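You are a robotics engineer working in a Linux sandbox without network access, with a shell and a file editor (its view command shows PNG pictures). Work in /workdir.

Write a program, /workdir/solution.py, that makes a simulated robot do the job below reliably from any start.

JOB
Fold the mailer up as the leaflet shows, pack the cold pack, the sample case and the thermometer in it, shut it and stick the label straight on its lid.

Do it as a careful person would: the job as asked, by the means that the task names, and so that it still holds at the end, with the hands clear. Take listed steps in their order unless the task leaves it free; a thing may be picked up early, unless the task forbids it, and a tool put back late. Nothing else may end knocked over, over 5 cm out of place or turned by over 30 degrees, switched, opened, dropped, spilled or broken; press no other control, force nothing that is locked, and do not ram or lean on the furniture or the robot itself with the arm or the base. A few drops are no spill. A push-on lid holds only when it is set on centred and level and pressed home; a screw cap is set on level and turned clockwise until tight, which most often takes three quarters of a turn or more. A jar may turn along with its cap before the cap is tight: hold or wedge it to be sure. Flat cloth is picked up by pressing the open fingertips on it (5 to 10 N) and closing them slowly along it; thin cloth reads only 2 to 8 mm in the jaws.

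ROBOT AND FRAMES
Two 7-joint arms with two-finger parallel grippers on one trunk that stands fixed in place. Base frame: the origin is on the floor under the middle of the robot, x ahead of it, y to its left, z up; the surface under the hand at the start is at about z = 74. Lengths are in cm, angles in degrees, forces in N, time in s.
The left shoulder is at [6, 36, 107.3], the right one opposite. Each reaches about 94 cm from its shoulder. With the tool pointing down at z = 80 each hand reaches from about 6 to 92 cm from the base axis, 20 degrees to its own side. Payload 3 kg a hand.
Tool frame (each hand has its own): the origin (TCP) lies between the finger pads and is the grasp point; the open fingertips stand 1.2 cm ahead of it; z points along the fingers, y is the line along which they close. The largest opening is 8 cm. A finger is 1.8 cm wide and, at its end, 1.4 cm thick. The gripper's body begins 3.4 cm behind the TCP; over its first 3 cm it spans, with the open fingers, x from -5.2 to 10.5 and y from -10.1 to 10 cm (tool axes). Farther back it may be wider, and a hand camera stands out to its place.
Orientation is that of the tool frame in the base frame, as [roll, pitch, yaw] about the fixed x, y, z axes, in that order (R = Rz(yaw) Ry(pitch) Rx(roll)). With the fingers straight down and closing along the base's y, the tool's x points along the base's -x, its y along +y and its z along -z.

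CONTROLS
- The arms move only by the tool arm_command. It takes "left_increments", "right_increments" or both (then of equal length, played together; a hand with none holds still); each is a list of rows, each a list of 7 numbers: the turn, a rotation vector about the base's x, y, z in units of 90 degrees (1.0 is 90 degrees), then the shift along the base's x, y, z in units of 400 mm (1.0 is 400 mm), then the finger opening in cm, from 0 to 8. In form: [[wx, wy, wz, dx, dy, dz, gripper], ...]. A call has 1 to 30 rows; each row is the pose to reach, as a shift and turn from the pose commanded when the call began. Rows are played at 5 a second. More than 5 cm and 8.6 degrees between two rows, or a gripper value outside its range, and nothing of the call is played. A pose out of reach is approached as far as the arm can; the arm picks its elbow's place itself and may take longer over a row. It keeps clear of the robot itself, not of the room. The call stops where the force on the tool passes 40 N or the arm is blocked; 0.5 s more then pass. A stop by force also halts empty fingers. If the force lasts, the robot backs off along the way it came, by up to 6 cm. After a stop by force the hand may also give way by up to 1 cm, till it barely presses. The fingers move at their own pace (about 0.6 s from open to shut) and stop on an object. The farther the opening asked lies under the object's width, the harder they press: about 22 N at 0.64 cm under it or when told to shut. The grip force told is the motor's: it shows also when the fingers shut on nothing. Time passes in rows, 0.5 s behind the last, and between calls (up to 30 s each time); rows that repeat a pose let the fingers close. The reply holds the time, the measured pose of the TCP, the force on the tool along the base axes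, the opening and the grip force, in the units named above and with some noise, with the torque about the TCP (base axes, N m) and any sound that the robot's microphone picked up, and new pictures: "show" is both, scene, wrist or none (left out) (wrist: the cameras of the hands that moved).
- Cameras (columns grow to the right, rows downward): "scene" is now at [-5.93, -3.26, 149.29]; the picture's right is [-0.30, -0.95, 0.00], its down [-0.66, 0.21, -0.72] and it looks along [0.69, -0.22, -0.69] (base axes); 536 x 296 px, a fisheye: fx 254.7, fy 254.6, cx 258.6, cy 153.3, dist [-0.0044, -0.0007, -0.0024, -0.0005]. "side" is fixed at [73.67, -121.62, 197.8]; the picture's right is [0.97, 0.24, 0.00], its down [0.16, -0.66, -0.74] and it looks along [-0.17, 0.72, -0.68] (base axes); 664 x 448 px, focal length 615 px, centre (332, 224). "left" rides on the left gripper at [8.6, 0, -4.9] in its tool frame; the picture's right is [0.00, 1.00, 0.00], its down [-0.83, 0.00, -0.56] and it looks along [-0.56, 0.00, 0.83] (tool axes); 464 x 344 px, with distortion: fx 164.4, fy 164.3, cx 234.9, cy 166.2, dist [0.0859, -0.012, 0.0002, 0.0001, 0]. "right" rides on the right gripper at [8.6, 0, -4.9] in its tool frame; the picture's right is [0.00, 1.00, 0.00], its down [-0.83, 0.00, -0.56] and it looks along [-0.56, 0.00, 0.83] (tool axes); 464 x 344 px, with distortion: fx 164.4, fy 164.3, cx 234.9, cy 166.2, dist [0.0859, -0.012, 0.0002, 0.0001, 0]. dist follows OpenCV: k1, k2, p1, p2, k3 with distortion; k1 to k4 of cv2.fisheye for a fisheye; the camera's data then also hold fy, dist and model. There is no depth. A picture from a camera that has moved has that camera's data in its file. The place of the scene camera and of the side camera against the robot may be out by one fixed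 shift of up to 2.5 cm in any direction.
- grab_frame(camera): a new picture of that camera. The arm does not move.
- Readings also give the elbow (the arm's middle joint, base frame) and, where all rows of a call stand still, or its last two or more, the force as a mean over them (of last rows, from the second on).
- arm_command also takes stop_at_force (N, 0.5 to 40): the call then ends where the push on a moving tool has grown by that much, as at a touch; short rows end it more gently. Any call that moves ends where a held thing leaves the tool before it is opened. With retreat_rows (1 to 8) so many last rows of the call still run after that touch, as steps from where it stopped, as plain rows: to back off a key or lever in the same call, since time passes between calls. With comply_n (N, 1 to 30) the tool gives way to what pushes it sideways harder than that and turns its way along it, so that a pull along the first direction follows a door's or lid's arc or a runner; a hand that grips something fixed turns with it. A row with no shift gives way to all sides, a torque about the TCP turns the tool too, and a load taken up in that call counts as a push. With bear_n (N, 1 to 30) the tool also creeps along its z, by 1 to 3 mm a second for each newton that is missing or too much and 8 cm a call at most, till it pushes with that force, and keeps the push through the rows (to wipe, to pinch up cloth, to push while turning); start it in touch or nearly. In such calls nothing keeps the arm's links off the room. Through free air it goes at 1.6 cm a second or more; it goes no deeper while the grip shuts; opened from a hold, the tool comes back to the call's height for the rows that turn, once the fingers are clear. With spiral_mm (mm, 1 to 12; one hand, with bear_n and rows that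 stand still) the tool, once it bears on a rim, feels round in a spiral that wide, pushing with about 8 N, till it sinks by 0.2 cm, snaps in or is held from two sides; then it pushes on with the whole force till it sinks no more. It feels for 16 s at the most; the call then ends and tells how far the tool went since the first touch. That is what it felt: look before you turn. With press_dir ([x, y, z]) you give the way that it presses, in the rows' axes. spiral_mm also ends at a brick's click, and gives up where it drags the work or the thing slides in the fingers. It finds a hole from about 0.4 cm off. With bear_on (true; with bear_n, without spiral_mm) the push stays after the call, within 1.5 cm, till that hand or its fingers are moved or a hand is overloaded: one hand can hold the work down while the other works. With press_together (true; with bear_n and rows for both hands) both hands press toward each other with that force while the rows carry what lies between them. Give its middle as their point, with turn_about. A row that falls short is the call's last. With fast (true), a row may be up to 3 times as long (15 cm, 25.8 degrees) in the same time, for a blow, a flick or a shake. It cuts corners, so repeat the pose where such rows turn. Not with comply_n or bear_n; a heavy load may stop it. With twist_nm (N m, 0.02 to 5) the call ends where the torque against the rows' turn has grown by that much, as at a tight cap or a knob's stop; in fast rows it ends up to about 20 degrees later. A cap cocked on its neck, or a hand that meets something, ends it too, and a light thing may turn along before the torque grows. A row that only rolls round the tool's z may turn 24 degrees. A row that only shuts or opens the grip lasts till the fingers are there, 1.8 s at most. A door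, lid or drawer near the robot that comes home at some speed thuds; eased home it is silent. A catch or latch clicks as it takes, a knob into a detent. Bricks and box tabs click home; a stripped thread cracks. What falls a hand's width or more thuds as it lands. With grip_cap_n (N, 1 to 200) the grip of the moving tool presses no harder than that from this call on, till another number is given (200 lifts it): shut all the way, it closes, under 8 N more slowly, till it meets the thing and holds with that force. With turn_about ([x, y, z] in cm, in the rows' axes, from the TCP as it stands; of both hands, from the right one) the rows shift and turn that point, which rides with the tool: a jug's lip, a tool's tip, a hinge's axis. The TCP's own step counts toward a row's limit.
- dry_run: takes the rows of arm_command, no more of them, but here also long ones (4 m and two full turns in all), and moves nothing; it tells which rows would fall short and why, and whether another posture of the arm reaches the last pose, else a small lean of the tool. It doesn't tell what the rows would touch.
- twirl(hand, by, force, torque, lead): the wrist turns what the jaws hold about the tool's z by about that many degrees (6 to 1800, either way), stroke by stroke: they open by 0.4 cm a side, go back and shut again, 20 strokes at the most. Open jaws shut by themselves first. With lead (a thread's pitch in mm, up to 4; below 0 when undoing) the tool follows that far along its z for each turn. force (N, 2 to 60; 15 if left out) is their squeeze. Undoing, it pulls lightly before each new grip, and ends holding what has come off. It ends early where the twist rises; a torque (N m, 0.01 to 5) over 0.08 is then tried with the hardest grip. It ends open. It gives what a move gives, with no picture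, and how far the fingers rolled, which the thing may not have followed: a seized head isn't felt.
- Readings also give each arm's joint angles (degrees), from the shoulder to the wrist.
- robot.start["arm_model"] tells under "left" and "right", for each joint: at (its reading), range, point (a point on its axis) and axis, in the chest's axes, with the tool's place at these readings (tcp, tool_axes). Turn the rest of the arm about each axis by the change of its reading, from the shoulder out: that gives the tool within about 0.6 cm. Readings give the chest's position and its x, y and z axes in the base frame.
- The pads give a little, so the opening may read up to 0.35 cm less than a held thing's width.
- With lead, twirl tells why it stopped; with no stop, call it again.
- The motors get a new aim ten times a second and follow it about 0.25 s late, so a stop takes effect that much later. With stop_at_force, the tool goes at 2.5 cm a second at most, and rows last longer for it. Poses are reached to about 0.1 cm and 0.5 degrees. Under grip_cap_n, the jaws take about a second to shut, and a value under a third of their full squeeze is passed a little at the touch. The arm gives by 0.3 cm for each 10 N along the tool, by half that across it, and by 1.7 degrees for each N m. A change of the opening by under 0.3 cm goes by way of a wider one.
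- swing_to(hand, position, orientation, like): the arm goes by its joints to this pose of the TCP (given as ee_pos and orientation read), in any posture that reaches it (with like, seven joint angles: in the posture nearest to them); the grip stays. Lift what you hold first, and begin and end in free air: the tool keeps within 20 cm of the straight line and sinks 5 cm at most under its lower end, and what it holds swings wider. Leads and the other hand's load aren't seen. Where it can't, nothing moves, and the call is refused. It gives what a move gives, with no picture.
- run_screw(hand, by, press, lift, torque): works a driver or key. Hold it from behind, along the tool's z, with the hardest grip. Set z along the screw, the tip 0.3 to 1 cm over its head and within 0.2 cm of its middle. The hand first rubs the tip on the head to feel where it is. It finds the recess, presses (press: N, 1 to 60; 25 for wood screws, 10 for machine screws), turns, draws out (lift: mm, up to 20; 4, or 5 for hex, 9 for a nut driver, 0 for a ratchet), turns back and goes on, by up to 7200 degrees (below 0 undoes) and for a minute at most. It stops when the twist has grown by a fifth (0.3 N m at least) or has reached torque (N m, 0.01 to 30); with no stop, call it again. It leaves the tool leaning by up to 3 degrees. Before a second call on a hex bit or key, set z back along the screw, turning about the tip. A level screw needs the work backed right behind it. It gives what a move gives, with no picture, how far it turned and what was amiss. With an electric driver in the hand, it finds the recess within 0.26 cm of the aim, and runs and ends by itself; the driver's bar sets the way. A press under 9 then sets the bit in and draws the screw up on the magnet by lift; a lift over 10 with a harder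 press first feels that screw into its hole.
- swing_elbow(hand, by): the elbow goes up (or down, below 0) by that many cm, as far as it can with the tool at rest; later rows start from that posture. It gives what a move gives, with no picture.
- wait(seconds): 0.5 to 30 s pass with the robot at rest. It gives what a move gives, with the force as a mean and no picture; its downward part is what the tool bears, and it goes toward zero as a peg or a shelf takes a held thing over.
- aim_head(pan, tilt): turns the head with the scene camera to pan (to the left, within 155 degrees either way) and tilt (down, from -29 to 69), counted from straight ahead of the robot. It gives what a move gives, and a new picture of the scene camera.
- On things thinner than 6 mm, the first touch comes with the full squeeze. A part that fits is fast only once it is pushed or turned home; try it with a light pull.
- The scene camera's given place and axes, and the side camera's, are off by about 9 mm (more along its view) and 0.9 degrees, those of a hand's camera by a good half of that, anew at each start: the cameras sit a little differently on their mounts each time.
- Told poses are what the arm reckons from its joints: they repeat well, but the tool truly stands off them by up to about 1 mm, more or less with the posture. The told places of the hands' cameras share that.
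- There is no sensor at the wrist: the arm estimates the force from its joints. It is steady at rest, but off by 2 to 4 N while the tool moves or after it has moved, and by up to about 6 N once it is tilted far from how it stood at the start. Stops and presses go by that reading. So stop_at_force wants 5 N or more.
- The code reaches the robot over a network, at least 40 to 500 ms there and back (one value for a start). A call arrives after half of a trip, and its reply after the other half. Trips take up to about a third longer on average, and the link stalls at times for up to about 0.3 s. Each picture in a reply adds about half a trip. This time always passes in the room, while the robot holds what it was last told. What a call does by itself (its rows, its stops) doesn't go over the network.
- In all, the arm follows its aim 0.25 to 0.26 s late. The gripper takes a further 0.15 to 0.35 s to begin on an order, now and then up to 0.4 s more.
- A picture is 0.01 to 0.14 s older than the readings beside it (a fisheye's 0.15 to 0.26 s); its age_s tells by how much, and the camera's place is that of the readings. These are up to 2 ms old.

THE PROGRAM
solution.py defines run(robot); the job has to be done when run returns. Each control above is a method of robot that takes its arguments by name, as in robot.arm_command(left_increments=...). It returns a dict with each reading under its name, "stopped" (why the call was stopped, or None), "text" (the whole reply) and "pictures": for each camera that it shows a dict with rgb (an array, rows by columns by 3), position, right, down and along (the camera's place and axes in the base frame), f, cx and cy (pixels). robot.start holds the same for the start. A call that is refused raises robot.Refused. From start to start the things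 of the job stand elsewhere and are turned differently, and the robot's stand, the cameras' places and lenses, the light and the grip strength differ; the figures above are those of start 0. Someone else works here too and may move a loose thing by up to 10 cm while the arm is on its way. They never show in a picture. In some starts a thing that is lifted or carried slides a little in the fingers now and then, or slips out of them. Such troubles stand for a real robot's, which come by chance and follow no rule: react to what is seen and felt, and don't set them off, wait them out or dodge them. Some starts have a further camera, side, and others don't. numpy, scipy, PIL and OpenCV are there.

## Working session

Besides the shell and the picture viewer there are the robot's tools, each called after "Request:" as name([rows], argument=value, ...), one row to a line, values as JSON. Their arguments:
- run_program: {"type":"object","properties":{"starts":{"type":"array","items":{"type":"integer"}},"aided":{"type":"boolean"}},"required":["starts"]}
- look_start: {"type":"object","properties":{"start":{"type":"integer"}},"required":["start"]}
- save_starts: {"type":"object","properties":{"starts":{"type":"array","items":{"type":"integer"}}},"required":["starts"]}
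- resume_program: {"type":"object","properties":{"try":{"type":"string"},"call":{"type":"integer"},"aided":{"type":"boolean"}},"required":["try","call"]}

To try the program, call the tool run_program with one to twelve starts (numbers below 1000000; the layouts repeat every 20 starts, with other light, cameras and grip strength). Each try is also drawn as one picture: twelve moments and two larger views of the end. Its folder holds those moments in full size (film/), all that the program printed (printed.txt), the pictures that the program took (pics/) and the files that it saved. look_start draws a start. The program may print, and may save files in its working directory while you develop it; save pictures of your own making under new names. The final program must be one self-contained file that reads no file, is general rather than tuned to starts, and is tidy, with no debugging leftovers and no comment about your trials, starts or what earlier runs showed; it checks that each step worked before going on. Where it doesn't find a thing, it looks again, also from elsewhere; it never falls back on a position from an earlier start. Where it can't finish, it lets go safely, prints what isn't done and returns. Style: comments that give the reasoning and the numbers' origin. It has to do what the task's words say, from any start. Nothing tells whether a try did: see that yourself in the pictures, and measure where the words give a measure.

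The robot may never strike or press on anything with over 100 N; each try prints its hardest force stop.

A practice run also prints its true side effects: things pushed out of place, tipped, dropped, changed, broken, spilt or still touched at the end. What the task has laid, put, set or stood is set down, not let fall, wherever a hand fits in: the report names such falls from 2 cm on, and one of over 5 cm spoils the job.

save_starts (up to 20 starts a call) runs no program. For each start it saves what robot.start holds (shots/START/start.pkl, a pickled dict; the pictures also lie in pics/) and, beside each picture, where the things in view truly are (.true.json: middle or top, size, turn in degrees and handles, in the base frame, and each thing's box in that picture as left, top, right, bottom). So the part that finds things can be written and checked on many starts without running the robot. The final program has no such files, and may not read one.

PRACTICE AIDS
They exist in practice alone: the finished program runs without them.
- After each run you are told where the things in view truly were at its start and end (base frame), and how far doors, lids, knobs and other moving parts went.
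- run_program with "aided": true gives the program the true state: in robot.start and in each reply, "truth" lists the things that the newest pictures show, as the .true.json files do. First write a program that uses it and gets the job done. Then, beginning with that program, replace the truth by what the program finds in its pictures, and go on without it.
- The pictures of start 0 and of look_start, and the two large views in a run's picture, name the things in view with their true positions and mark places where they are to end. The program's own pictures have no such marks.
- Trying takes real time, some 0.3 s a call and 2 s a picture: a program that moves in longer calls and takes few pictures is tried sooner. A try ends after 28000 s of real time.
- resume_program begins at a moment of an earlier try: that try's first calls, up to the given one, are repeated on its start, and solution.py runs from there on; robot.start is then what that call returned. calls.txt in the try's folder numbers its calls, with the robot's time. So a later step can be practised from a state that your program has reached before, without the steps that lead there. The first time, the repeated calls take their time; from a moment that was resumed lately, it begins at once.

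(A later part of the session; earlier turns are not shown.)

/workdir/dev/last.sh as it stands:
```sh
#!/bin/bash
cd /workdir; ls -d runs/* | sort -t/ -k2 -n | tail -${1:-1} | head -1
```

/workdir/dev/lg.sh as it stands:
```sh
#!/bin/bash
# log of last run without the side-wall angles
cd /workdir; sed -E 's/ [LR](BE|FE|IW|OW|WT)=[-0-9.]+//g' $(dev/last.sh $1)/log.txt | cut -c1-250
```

```bash
cd /workdir; dev/lg.sh | sed -E 's/t=[0-9.]+ //; s/ FW=8[89]..//; s/ BW=88..//; s/ [LR]LW=-[0-9.]+//g'
```

```text
[start] M [58.2, -1.0, 74.1] -113.0 0 BW=85.2 L=-0.6
  (pinch) l:-6.98,-6.38,3.77 f-2,-1,0 o0.26 q5,12,26,-96 r:19.89,0.04,15.47 f-5,-3,-1 o7.95 q-12,108,69,20
  (shut) l:-7.06,-6.40,3.79 f-6,0,2 o0.26 q5,13,26,-96 r:6.42,6.46,13.25 f-0,-3,-1 o1.06 q-6,118,64,27
[wing] M [58.4, -0.9, 74.3] -112.0 1 L=0.8 RLW=164.2
[rest] M [58.2, -1.0, 74.2] -113.0 0 L=-1.5 RLW=89.2
  (pinch) l:-19.87,0.04,15.51 f-2,2,2 o7.99 q-9,67,99,40 r:4.00,-6.40,3.76 f-0,-1,1 o0.26 q-1,0,26,-30
  (shut) l:-6.39,6.42,13.29 f-8,1,1 o1.06 q-2,73,90,47 r:4.05,-6.42,3.76 f4,-2,1 o0.26 q-1,1,26,-30
[wing] M [58.2, -1.2, 74.2] -114.0 0 LLW=165.3 L=1.2
[rest] M [58.2, -1.1, 74.2] -113.0 0 BW=89.0 LLW=90.6 L=-1.5 RLW=89.1
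[free] M [58.2, -1.1, 74.1] -113.0 0 BW=89.0 LLW=90.6 L=-1.4 RLW=89.1
  (pinch) l:0.00,7.11,20.59 f-3,2,-0 o0.26 q3,-2,64,-78
  ((84, 12)) l:-0.02,4.76,20.45 f-1,1,-0 o0.26 q1,-8,30,-72
[tuck] M [58.6, -1.2, 74.2] -113.0 0 BW=89.0 LLW=90.6 L=8.6 RLW=89.1 TF=9.2
  ((81, 32)) l:0.06,3.57,20.07 f-1,1,1 o0.26 q-30,-26,-7,-49
[tuck] M [60.3, -2.0, 74.4] -113.0 2 BW=89.6 LLW=90.5 L=16.7 RLW=89.1 TF=21.5
  ((81, 50)) l:-0.05,3.20,19.67 f-1,1,-2 o0.26 q29,-141,23,48
[tuck] M [64.0, -3.5, 75.2] -113.0 9 BW=90.4 LLW=90.5 L=24.6 RLW=89.1 TF=23.6
  ((91, 23)) l:-0.08,6.20,20.45 f-1,0,-1 o0.26 q37,-42,31,-51
[tuck] M [61.1, -2.3, 74.2] -113.0 1 BW=90.6 LLW=90.5 L=10.4 RLW=89.1 TF=10.0
[rest] M [61.1, -2.3, 74.1] -113.0 0 BW=90.6 LLW=90.5 L=10.3 RLW=89.1 TF=9.8
  ((90, 35)) l:0.02,3.84,23.81 f-2,2,1 o0.0 q41,-27,68,-65 r:26.92,0.81,15.99 f-0,-1,0 o0.0 q-17,1,34,-117
[shut] M [61.1, -2.3, 74.1] -113.0 0 BW=90.6 LLW=90.5 L=10.3 RLW=89.1 TF=9.8
  ((89, 50)) l:-0.04,2.40,22.71 f-1,1,0 o0.0 q42,-27,65,-64 r:26.92,0.81,15.98 f-0,-0,-0 o0.0 q-17,1,34,-117
[shut] M [60.9, -2.2, 74.2] -113.0 0 BW=90.6 LLW=90.5 L=14.7 RLW=89.1 TF=9.8
  ((88, 68)) l:0.03,1.21,21.15 f-1,2,0 o0.0 q42,-27,62,-63 r:26.92,0.81,15.98 f0,-0,-0 o0.0 q-17,1,34,-117
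[shut] M [60.8, -2.1, 74.1] -113.0 0 BW=90.6 LLW=90.5 L=20.4 RLW=89.1 TF=9.9
  ((86, 86)) l:-0.01,0.31,19.13 f1,1,2 o0.0 q41,-28,59,-62 r:26.93,0.80,15.99 f0,-0,-0 o0.0 q-17,1,34,-117
[shut] M [60.7, -2.1, 74.1] -113.0 0 BW=91.2 LLW=90.5 L=26.4 RLW=89.1 TF=9.9
  ((82, 97)) l:-0.07,-0.39,17.99 f-1,2,1 o0.0 q42,-26,55,-64 r:26.93,0.80,15.99 f0,-0,0 o0.0 q-17,1,34,-117
[shut] M [60.7, -2.1, 74.1] -113.0 0 BW=91.2 LLW=90.5 L=31.7 RLW=89.1 TF=9.9
  ((72, 106)) l:-0.02,-2.04,16.49 f-2,3,3 o0.0 q48,-20,42,-70 r:26.93,0.81,15.98 f-1,-1,0 o0.0 q-16,1,34,-117
[shut] M [60.5, -2.1, 74.1] -113.0 0 BW=91.2 LLW=90.5 L=41.5 RLW=89.1 TF=9.9
  ((62, 110)) l:-0.01,-3.35,14.81 f-1,1,2 o0.0 q52,-18,32,-74 r:26.92,0.81,15.98 f-1,-1,1 o0.0 q-16,1,34,-117
[shut] M [60.4, -2.1, 74.1] -113.0 0 BW=91.2 LLW=90.5 L=51.4 RLW=89.0 TF=9.9
  (stop) l:-0.01,-3.34,14.78 f-2,0,1 o0.0 q52,-18,32,-74 r:0.01,7.67,2.97 f-1,0,-0 o7.99 q25,11,30,-148
[stop] M [60.0, -1.9, 74.2] -113.0 0 BW=91.2 LLW=90.5 L=50.3 RLW=89.0 TF=9.9
  ((48, 112)) l:-0.01,-4.91,12.35 f-1,1,2 o0.0 q50,-20,23,-74 r:0.01,7.66,2.98 f-2,0,-0 o7.99 q25,11,30,-148
[shut] M [60.1, -1.9, 74.2] -113.0 0 BW=91.2 LLW=90.4 L=64.0 RLW=89.0 TF=9.9
  ((36, 112)) l:0.01,-5.95,10.00 f1,1,2 o0.0 q46,-23,16,-73 r:0.01,7.67,2.97 f-1,-0,-0 o7.99 q25,11,30,-148
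[shut] M [60.0, -1.9, 74.2] -113.0 1 BW=91.2 LLW=90.4 L=76.0 RLW=89.0 TF=9.9
  ((27, 112)) l:-0.02,-6.34,8.12 f-1,0,0 o0.0 q43,-25,12,-72 r:0.00,7.66,2.98 f-1,-1,0 o7.99 q25,11,30,-148
[shut] M [59.9, -1.8, 74.2] -113.0 0 BW=91.2 LLW=90.4 L=84.5 RLW=89.0 TF=9.9
  ((22, 109)) l:0.04,-6.59,7.35 f-1,-1,5 o0.0 q42,-25,11,-72 r:0.01,7.66,2.98 f-1,-1,0 o7.99 q25,11,30,-148
[shut] M [59.8, -1.8, 74.3] -113.0 1 BW=91.2 LLW=90.4 L=87.9 RLW=89.0 TF=8.1
  ((19, 105)) l:0.04,-6.77,7.24 f-1,-0,17 o0.0 q41,-25,10,-72 r:0.02,7.65,2.99 f-1,-1,0 o7.99 q25,11,30,-148
[shut] M [59.8, -1.8, 74.5] -113.0 3 BW=91.2 LLW=90.4 L=88.0 RLW=89.0 TF=5.1
[let] M [57.2, -0.4, 74.1] -110.0 0 BW=91.2 LLW=90.4 L=56.8 RLW=89.0 TF=6.6
  (20) l:-0.01,-3.09,11.14 f-0,-1,2 o0.0 q43,-24,26,-69
[press] M [57.2, -0.3, 74.1] -110.0 0 BW=91.2 LLW=90.4 L=61.3 RLW=89.0 TF=7.5
  (10) l:0.00,-3.58,9.13 f-2,1,0 o0.0 q41,-25,23,-68
[press] M [57.2, -0.3, 74.1] -110.0 0 BW=91.2 LLW=90.4 L=71.8 RLW=89.0 TF=7.8
  (4) l:-0.01,-3.74,7.94 f-1,0,2 o0.0 q40,-26,22,-68
[press] M [57.3, -0.3, 74.1] -110.0 0 BW=91.2 LLW=90.4 L=81.7 RLW=89.0 TF=7.8
  (0) l:-0.01,-3.81,7.17 f0,0,4 o0.0 q39,-27,21,-68
[press] M [57.3, -0.3, 74.1] -110.0 0 BW=91.2 LLW=90.4 L=87.9 RLW=89.0 TF=7.8
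  (-1) l:-0.01,-3.79,7.08 f0,-0,7 o0.0 q38,-27,21,-68
[press] M [57.3, -0.3, 74.1] -110.0 0 BW=91.2 LLW=90.4 L=87.9 RLW=89.0 TF=7.8
[done] M [56.9, -0.1, 74.1] -110.0 0 BW=91.2 LLW=90.4 L=56.2 RLW=89.0 TF=7.8
[end] M [56.9, -0.1, 74.1] -110.0 0 BW=91.2 LLW=90.4 L=56.2 RLW=89.0 TF=7.8
```

```bash
cd /workdir; ls; ls dev
```

```text
dev
pics
runs
shots
solution.py
start0
arm.py
cam.py
e1.py
e10.py
e11.py
e12.py
e13.py
e14.py
e15.py
e16.py
e17.py
e18.py
e2.py
e3.py
e4.py
e5.py
e6.py
e7.py
e8.py
e9.py
last.sh
lay.py
lg.sh
lib0.py
mk.sh
model.py
mont.py
ops.py
ops2.py
ops3.py
ops4.py
ops5.py
t1.py
t2.py
t3.py
t4.py
t5.py
```

```bash
cd /workdir/dev; cat lib0.py ops.py ops2.py
```

```text
import numpy as np, cv2
from scipy.spatial.transform import Rotation as Rot

def print(*a):
    with open('log.txt','a') as f: f.write(' '.join(map(str,a))+'\n')
HANDS=('left','right')
TIP=1.2
def rot(axis,deg):
    a=np.array(axis,float); return Rot.from_rotvec(a/np.linalg.norm(a)*np.radians(deg)).as_matrix()
def rotz(d): return rot([0,0,1],d)
def sind(a): return np.sin(np.radians(a))
def cosd(a): return np.cos(np.radians(a))
def hand_axes(az,lean=0.,side=0.):
    """camera toward azimuth az; lean>0 raises camera (fingers point toward az); side>0: fingers point toward az+90"""
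    return rotz(az)@rot([1,0,0],side)@rot([0,1,0],-lean)@np.diag([1.,-1,-1])
class Frame:
    def __init__(s,x,y,yaw,z=74.0):
        s.o=np.array([x,y,z],float); s.yaw=yaw; s.R=rotz(yaw)
    def pt(s,p): return s.o+np.asarray(p,float)@s.R.T
    def inv(s,p): return (np.asarray(p,float)-s.o)@s.R
    def pose(s,tip,axes,grip=0.):
        R=s.R@axes
        return (s.pt(tip)-TIP*R[:,2],R,grip)
class Rig:
    def __init__(s,robot):
        s.robot=robot; s.last=robot.start; s.cmd={}; s.T={}
        for h in HANDS: s.sync(h,s.last[h+'_opening'] if s.last[h+'_grip_force']<3 else 0)
        s.note(robot.start)
    def note(s,r):
        s.new={t['name']:t for t in (r.get('truth') or [])}
        s.T.update(s.new)
    def meas(s,h):
        return np.array(s.last[h+'_ee_pos'],float),Rot.from_euler('xyz',s.last[h+'_orientation'],degrees=True).as_matrix()
    def tip(s,h):
        p,R=s.meas(h); return p+TIP*R[:,2]
    def force(s,h): return np.array(s.last[h+'_contact_force'],float)
    def sync(s,h,g=None):
        p,R=s.meas(h); s.cmd[h]=(p,R,float(np.clip(s.cmd[h][2] if g is None else g,0,8)))
    def move(s,left=None,right=None,step=4.,turn=8.,hold=0,**opts):
        ways={h:(w if isinstance(w,list) else [w]) for h,w in zip(HANDS,(left,right)) if w is not None}
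        n=max(len(w) for w in ways.values())
        ways={h:[s.cmd[h]]+w+[w[-1]]*(n-len(w)) for h,w in ways.items()}
        rows={h:[] for h in ways}
        for i in range(n):
            d={h:(w[i+1][0]-w[i][0],Rot.from_matrix(w[i+1][1]@w[i][1].T).as_rotvec()) for h,w in ways.items()}
            m=max(1,int(np.ceil(max(max(np.linalg.norm(a)/step,np.degrees(np.linalg.norm(b))/turn) for a,b in d.values())-1e-6)))
            for h,w in ways.items():
                for k in range(1,m+1):
                    rows[h].append((w[i][0]+d[h][0]*k/m,Rot.from_rotvec(d[h][1]*k/m).as_matrix()@w[i][1],w[i+1][2]))
        for h in rows: rows[h]+= [rows[h][-1]]*hold
        N=len(next(iter(rows.values())))
        for a in range(0,N,30):
            args={}
            for h in rows:
                p0,R0,_=s.cmd[h]
                args[h+'_increments']=[[*(Rot.from_matrix(R@R0.T).as_rotvec(degrees=True)/90),*((p-p0)/40),float(g)] for p,R,g in rows[h][a:a+30]]
            s.last=s.robot.arm_command(**args,**opts)
            for h in rows: s.cmd[h]=rows[h][a:a+30][-1]
            extra=[l for l in s.last['text'].split('\n') if not l.startswith(('clock','left_','right_','chest','head pan','left joints allow','right joints allow','stops so far','stopped in'))]
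            if extra: print('   TEXT',extra)
            for h in rows:
                e=np.linalg.norm(s.meas(h)[0]-s.cmd[h][0])
                if (s.last['stopped'] or e>1.0) and 'as was asked' not in str(s.last['stopped']):
                    print('   RESYNC',h,round(e,2),str(s.last['stopped'])[:260]); s.sync(h)
            if s.last['stopped']:
                for h in HANDS: s.sync(h)
                break
        return s.last
    def mailer(s):
        t=s.T['mailer']; return Frame(t['centre'][0],t['centre'][1],t['yaw'])
    def look(s,tag,*cams):
        seen={}
        for c in cams or ('side',):
            r=s.robot.grab_frame(camera=c); s.note(r); seen.update(s.new)
            s.k=getattr(s,'k',0)+1
            cv2.imwrite(f'v{s.k:02d}_{tag}_{c}.png',r['pictures'][c]['rgb'][:,:,::-1])
        m=seen.get('mailer',{})
        ang=' '.join(''.join(w[0] for w in n.split()[1:]).upper()+f"={t['now']:.1f}" for n,t in sorted(seen.items()) if abs(t.get('now',0))>.5)
        print(f"[{tag}] t={s.last['clock']} M",m.get('centre'),m.get('yaw'),m.get('tilt'),ang)
    def say(s,tag,F):
        print(f'  ({tag})',' '.join(f"{h[0]}:{np.round(F.inv(s.tip(h)),2)} f{np.round(s.force(h)@F.R,1)} o{s.last[h+'_opening']}" for h in HANDS))

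    def touch(s,h,depth,press=0.):
        p,R,g=s.cmd[h]
        s.move(**{h:(p-[0,0,depth],R,g)},stop_at_force=5,step=.08)
        z=s.tip(h)[2]
        if press:
            p,R,g=s.cmd[h]; s.move(**{h:(p-[0,0,press*.03],R,g)},step=.15)
        return z

    def trim(s,h,pose,n=2,step=.15):
        s.move(**{h:pose},step=step)
        for k in range(n):
            e=pose[0]-s.meas(h)[0]
            if abs(e[2])<.025 and np.linalg.norm(e)<.07: break
            p,R,g=s.cmd[h]; s.move(**{h:(p+e,R,g)},step=step)
def low(A):
    return .875*abs(A[2,0])+1.4*abs(A[2,1])
def axes(az,toward=0.,tilt=0.):
    """camera toward az; the body leans toward azimuth `toward` by `tilt`"""
    return rot([-sind(toward),cosd(toward),0],tilt)@rotz(az)@np.diag([1.,-1,-1])
def E(a): return np.array([cosd(a),sind(a)])
def swing(s,h,pose):
    p,R,g=pose; sg=1 if h=='left' else -1
    q1=np.degrees(np.arctan2(36-sg*p[1],p[0]-6))
    cam=np.degrees(np.arctan2(sg*R[1,0],R[0,0]))
    q7=(q1+cam-180+225)%360-225
    s.last=s.robot.swing_to(hand=h,position=[float(x) for x in p],orientation=[float(x) for x in Rot.from_matrix(R).as_euler('xyz',degrees=True)],like=[q1,20,0,120,0,35,q7])
    s.cmd[h]=(p,R,s.cmd[h][2])
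    if s.last['stopped']: print('  SWING stopped',s.last['stopped']); s.sync(h)
Rig.swing=swing
def say(s,tag,F,hands=HANDS):
    f=lambda a,n:','.join(f'{x:.{n}f}' for x in a)
    print(f'  ({tag})',' '.join(f"{h[0]}:{f(F.inv(s.tip(h)),2)} f{f(s.force(h)@F.R,0)} o{s.last[h+'_opening']} q{f(np.array(s.last[h+'_joint angles'])[[2,4,5,6]],0)}" for h in hands))
Rig.say=say
OTHER={'left':'right','right':'left'}
def ang(g,n): return g.T['mailer '+n]['now']
def hold(g,F,h,u,v,A,N=18,top=12):
    g.move(**{h:[F.pose([u,v,top],A),F.pose([u,v,low(A)+.7],A)]})
    g.touch(h,1.5,N*1.15)
def rise(g,h,z,grip=None):
    p,R,o=g.cmd[h]; g.move(**{h:(np.r_[p[:2],max(p[2],74+z)],R,o if grip is None else grip)})
def fw_push(F,th,U,A,h=1.1):
    r=6.15-h
    if th<=90:
        return F.pose([U,-6.4-6.15*cosd(th)-.15*sind(th)-1.4,max(.15+6.15*sind(th)-.15*cosd(th)-h,.12)+low(A)],A)
    return F.pose([U,-6.4-r*cosd(th)-.15*sind(th)-1.4,.15+r*sind(th)-.15*cosd(th)+low(A)],A)
def front_wall(g,F,peak=80):
    AL=hand_axes(180,-28,14); AR=axes(0); U=2.4
    g.swing('left',F.pose([-16,3,16],AL)); g.swing('right',F.pose([12,-12,16],AR))
    g.move(right=F.pose([U,-14.4,.6],AR))
    z0=g.touch('right',1.2)-74
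    g.move(right=F.pose([U,-14.4,z0+.3],AR))
    hold(g,F,'left',-2.8,1.5,AL,20); g.say('hold',F)
    for k in range(3):
        g.trim('right',F.pose([U,-14.4,z0+.04],AR))
        P=lambda th:F.pose([U,-6.4-6.15*cosd(th)-1.4+.4+th*.006,z0+.04+6.1*sind(th)],AR)
        g.move(right=P(0),step=.1);g.say('edge',F)
        for t in (10,20,30,40):
            g.move(right=[P(t-5),P(t)],step=.3); g.say(t,F); g.look('stroke','right')
            if ang(g,'front wall')<t/3: break
        F=g.mailer()
        g.move(right=[P(a) for a in range(t,9,-10)]+[F.pose([U,-14.6,1],AR),F.pose([U,-14.4,z0+.4],AR)]); g.look('rest','right')
        if ang(g,'front wall')>4: break
    g.move(right=F.pose([U,-14.4,.15],AR))
    g.move(right=[fw_push(F,t,U,AR) for t in np.arange(10,peak+1,5)],step=.6); g.say('peak',F); g.look('peak','right')
    g.move(right=[fw_push(F,t,U,AR) for t in (70,55,40,25)]+[F.pose([U,-14,4],AR),F.pose([U,-14,8],AR)]); g.look('rest','right')
def back_wall(g,F):
    U=4
    def P(th,psi,o=0,r=3.6,dz=0):
        return F.pose([U,6.4-12.8*cosd(th)+r*sind(psi),.15+12.8*sind(th)+r*cosd(psi)-dz],axes(0,90,psi),o)
    g.move(right=[F.pose([U,-9.5,8],axes(0,90,-15),8),F.pose([U,-8.5,3.6],axes(0,90,-15),8)]); g.move(right=P(0,-15),hold=4); g.say('pinch',F); g.look('pinch','right')
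    AL=hand_axes(180,-25,10); rise(g,'left',4); hold(g,F,'left',-4,17,AL,16,3)
    psi=lambda t:np.interp(t,[0,30,80,137],[-15,0,0,25]); dz=lambda t:np.interp(t,[0,60,80,110,137],[0,0,.1,.1,.1])
    def go(a,b,k=1): g.move(right=[P(t,psi(t),dz=k*dz(t)) for t in np.linspace(a,b,int(abs(b-a)/5)+2)[1:]]); g.say(b,F); g.look(f'at{b}','right')
    go(0,80); rise(g,'left',5); g.move(left=F.pose([-28,19,15],AL))
    go(80,140); go(140,0,0)
    g.move(right=[P(0,a,dz=.15) for a in (-10,-5,0,5,10,15,20,15,10,5,0,-5,-10)]); g.say('held',F); g.look('end','right','side')
def overfold(g,F):
    AL=axes(-90,180,15); AR=axes(0,0,10); U=5.5
    g.move(right=[F.pose([U,-14.6,10],AR),F.pose([U,-14.6,.6],AR)])
    hold(g,F,'left',-6,2.5,AL); g.say('hold',F)
    g.move(right=[fw_push(F,t,U,AR) for t in np.arange(15,146,5)],step=.6); g.say('peak',F); g.look('peak','right'); F=g.mailer()
    g.move(right=[fw_push(F,t,U,AR) for t in np.arange(135,54,-10)]); rise(g,'right',13); rise(g,'left',13); g.look('rest','right')
def grip_front(g,F,h,th=90):
    s=1 if h=='right' else -1
    A=rot([1,0,0],90-th)@axes(90-90*s,90-90*s,12)
    P=lambda r,o:F.pose([6.5*s,-6.4-r*cosd(th),.15+r*sind(th)],A,o)
    g.move(**{h:[P(12,5),P(4,5)]}); g.move(**{h:P(4,0)},hold=3); g.move(**{h:P(3.8,0)},step=.1)
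def ear(g,F,h,f,wall,peak=150):
    s=1 if h=='right' else -1    # f=+1 back ear
    A=axes(90-135*s,90-135*s,25 if f>0 else 10)
    up=np.array([0,f*cosd(wall),sind(wall)]); inn=np.array([0,-f*sind(wall),cosd(wall)]); out=np.array([s,0,0.])
    pts=np.array([(x,y,-z) for x in(-.875,.875) for y in(-1.4,1.4) for z in(0,1.9)])@A.T
    def P(t,back=0,dz=0):
        n=inn*cosd(t)-out*sind(t); d=out*cosd(t)+inn*sind(t)
        return F.pose(np.array([10*s,6.4*f,.15+dz])+up*3.3+d*4.3-n*((pts@n).max()+.15+back),A)
    g.move(**{h:[P(0,.7,7),P(0,.7)]} if f<0 else {h:[F.pose([21*s,0,12],A),F.pose([21*s,11,4],A),P(0,.7)]})
    g.move(**{h:[P(t) for t in np.arange(0,peak+1,10)]},step=.8); g.say('ear',F); g.look('peak',h)
    g.move(**{h:[P(t) for t in np.arange(peak-10,59,-15)]}); rise(g,h,12); g.look('rest',h)
def SG(h): return 1 if h=='right' else -1
def fw_pose(F,h,th,o=0,r=3.6,U=7,lean=8):
    s=SG(h)
    A=rot([1,0,0],90-th)@axes(90-90*s,90-90*s,lean)
    return F.pose([U*s,-6.4-r*cosd(th),.15+r*sind(th)],A,o)
def ear_pose(F,h,f,wall,t,back=0,out_=0,dz=0):
    s=SG(h); m=lambda a:a if s>0 else 180-a; I=lambda *y:np.interp(t,[0,40,90,130],y)
    A=axes(m(I(-52,-52,-62,-75)),m(-45),I(23,23,23,20)) if f>0 else axes(m(-20),m(I(-40,-20,0,0)),I(18,16,10,8))
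    w=8 if f>0 else 0
    if f>0: wall-=np.interp(t,[110,170],[0,9])
    up=np.array([0,f*cosd(wall),sind(wall)]); inn=np.array([0,-f*sind(wall),cosd(wall)]); out=np.array([s,0,0.])
    pts=np.array([(x,y,-z) for x in(-.875,.875) for y in((-.7,.7) if w else (-1.4,1.4)) for z in(0,1.7)])@A.T
    n=inn*cosd(t)-out*sind(t); d=out*cosd(t)+inn*sind(t)
    return F.pose(np.array([(10+out_)*s,6.4*f,.15+dz])+up*(I(4.7,3.9,3.5,3.5) if f>0 else 3.5)+d*4.6-n*((pts@n).max()+.15+back)-(A[:,1]*s*4.7 if w else 0),A,w)
def side_pose(F,h,al,be,lean,w,r,v=0.,dz=0,dx=0):
    s=SG(h); A=axes(-90,90-90*s,lean)
    top=np.array([10.3,.15])+6.33*E(al)+.67*E((al+be)/2); d=E(be); n=E(be-90)
    a=E(90-lean); b=E(-lean)
    if be<90-lean: c=top+6.2*d+.15*n-a*(6.2-r)+b*(w/2+1.4)
    elif be<180-lean: c=top+r*d+.15*n+b*(w/2+1.4)
    else: c=top+(r-1.4)*d+.15*n+b*w/2
    return F.pose([(c[0]+dx)*s,v,c[1]+dz],A,w)
def roll_w(be,lean,r):
    top=np.array([10.3,6.48])+.67*E((90+be)/2); c=top+(r-1.4)*E(be)+.15*E(be-90)
    return (10.45-c[0])/cosd(lean)

def tilt_fw(g,F,h,th,U=7):
    g.move(**{h:fw_pose(F,h,th,r=3.5,U=U)},turn=3)
def hand_over(g,F,h,th):
    o=OTHER[h]
    g.swing(h,fw_pose(F,h,90,r=15,U=14))
    g.move(**{h:[fw_pose(F,h,th,4,9),fw_pose(F,h,th,4)]}); g.move(**{h:fw_pose(F,h,th,0)},hold=3); g.say('both',F)
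    p,R,_=g.cmd[o]; g.move(**{o:(p,R,4)},hold=2); g.move(**{o:(p-6*R[:,2],R,4)}); rise(g,o,14)
    g.move(**{h:fw_pose(F,h,th,r=3.5)}); g.say('over',F); g.look('over',h)
def ear2(g,F,h,f,wall,peak=130):
    P=lambda *a:ear_pose(F,h,f,wall,*a)
    g.swing(h,P(0,1,7 if f>0 else 0,11))
    g.move(**{h:[P(0,1.3,5,5),P(0,1.3,2.5,.6),P(0,1.3,0,.4)] if f>0 else P(0,1)})
    g.move(**{h:[P(t) for t in np.linspace(0,peak,18)]},step=1); g.say('ear',F); g.look('peak',h,'side')
    g.move(**{h:[P(t) for t in np.linspace(peak-10,60,7)]+[P(60,0,3,2),P(60,0,7,8)]}); g.look('rest',h,'side')
def outer(g,F,h):
    P=lambda *a,**k:side_pose(F,h,*a,**k); s=SG(h); A=axes(-90)
    g.swing(h,F.pose([25.8*s,0,15],A)); g.move(**{h:F.pose([25.8*s,0,.6],A)})
    z0=g.touch(h,1.2)-74
    g.trim(h,F.pose([25.8*s,0,z0+.04],A))
    Q=lambda a:F.pose([(10.3+12.5*cosd(a)+1.4)*s,0,z0+.04+12.5*sind(a)],A)
    g.move(**{h:Q(0)},step=.15); g.say('edge',F)
    g.move(**{h:[Q(a) for a in range(5,46,5)]},step=.7); g.look('lift',h)
    g.move(**{h:[Q(a) for a in (35,25,15)]+[F.pose([26*s,0,2],A),F.pose([26*s,0,.3],A)]}); g.look('set',h)
    for st in [(12,25,0,0,4.7),(25,48,5,0,4.6),(40,68,15,0,4.5),(55,90,25,0,4.4),(75,115,30,0,4.4),(85,130,30,0,4.4)]:
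        g.move(**{h:P(*st)},step=1)
    g.move(**{h:[P(60,90,20,0,4.4),P(45,60,20,0,4.4),P(45,45,20,0,4.4,dx=3)]}); g.look('rest',h,'side')
def roll(g,F,h):
    P=lambda *a,**k:side_pose(F,h,*a,**k)
    g.move(**{h:P(40,45,25,4,4.8,dx=2)},hold=2)
    for st in [(45,65,30,4,4.8),(55,90,35,4,4.4),(75,120,35,4,4.4),(88,145,35,4,4.4)]+[(90,b,l,roll_w(b,l,4.4),4.4) for b,l in((165,35),(180,35),(200,28),(220,20),(240,12),(255,6),(270,3))]:
        g.move(**{h:P(*st)},step=.6,turn=3); g.say(st[1],F,[h]); g.look('roll',h,'side')
        if g.last["stopped"] or ang(g,h+' outer wall')<20: return
    p,R,_=g.cmd[h]; g.move(**{h:(p,R,0)},hold=4); g.say('lock',F); g.look('lock',h,'side')
    g.move(**{h:(p,R,4)},hold=3); rise(g,h,16); g.look('free',h,'side')
def ears_pose(F,h,th,eps=(68,68),dz=0,w=1.2,diag=14,lean=30):
    s=SG(h); m=lambda a:a if s>0 else 180-a
    A=axes(m(-diag),m(0),lean)
    e=4.75; r=5.8-(e-3.7)*1.2/2.3; i=e*sind(eps[1])
    return F.pose([s*(10+e*(cosd(eps[0])+cosd(eps[1]))/2),r*cosd(th)+i*(1-sind(th)),.15+r*sind(th)+i*cosd(th)+dz],A,w)
def hold_ears(g,F,h,th0=62):
    P=lambda *a,**k:ears_pose(F,h,*a,**k)
    g.swing(h,P(th0,dz=9)); g.move(**{h:P(th0,dz=.8)},hold=2)
    g.move(**{h:P(th0)},step=.2); g.look('land',h)
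    for t in (70,78,84,89):
        g.move(**{h:P(t,dz=-.1)},step=.25)
    for dz in (-.3,-.5):
        g.move(**{h:P(90,dz=dz)},step=.1); g.say(dz,F); g.look('ears',h,'side')
def let_go(g,h,z=14):
    p,R,_=g.cmd[h]; g.move(**{h:(p,R,3)},hold=2); g.move(**{h:(p-6*R[:,2],R,3)}); rise(g,h,z)

def pitched(F,a):
    G=Frame(0,0,F.yaw); G.R=F.R@rot([1,0,0],-a); G.o=F.pt([0,6.4,0])-G.R@[0,6.4,0]; return G
def scoop_pose(F,h,al,be,lean=35,w=8,hh=1.7,v=-4.5,dx=0,dz=0):
    s=SG(h); A=axes(-90,90-90*s,lean)
    top=np.array([10.3,.15])+6.33*E(al)+.67*E((al+be)/2); d=E(be); n=E(be-90); a=E(90-lean); b=E(-lean)
    c=top+6.3*d+.15*n-(a if be<90-lean else d)*hh-b*w/2
    return F.pose([(c[0]+dx)*s,v,c[1]+dz],A,w)
def outer(g,F,h,th=80):
    o=OTHER[h]; P=lambda *a,**k:scoop_pose(F,h,*a,**k)
    g.swing(h,P(0,0,dx=4,dz=14))
    g.move(**{o:[fw_pose(pitched(F,a),o,th) for a in (0,7,14,21)]}); g.look('pitched',o,'side')
    g.move(**{h:[P(0,0,dx=2.6,dz=6,v=-3.8),P(0,0,dx=1,dz=3.3,v=-3.8),P(0,0,dx=-.1,dz=3.3,v=-3.8)]},step=1.5); g.say('under',F)
    g.move(**{o:[fw_pose(pitched(F,a),o,th,r=r) for a,r in ((14,3.6),(7,3.6),(0,3.5))],h:[P(13,17,v=-4.2),P(13,20,v=-4.4),P(13,24)]},step=.7); g.say('down',F); g.look('down',h)
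    for st in [(25,45),(40,65),(55,85),(72,108),(86,125)]:
        g.move(**{h:P(*st,hh=2.2)},step=1); g.say(st,F,[h]); g.look('ow',h)
    g.move(**{h:[P(60,90),P(45,60),P(35,40),P(35,40,dx=3)]}); g.look('rest',h,'side')
```

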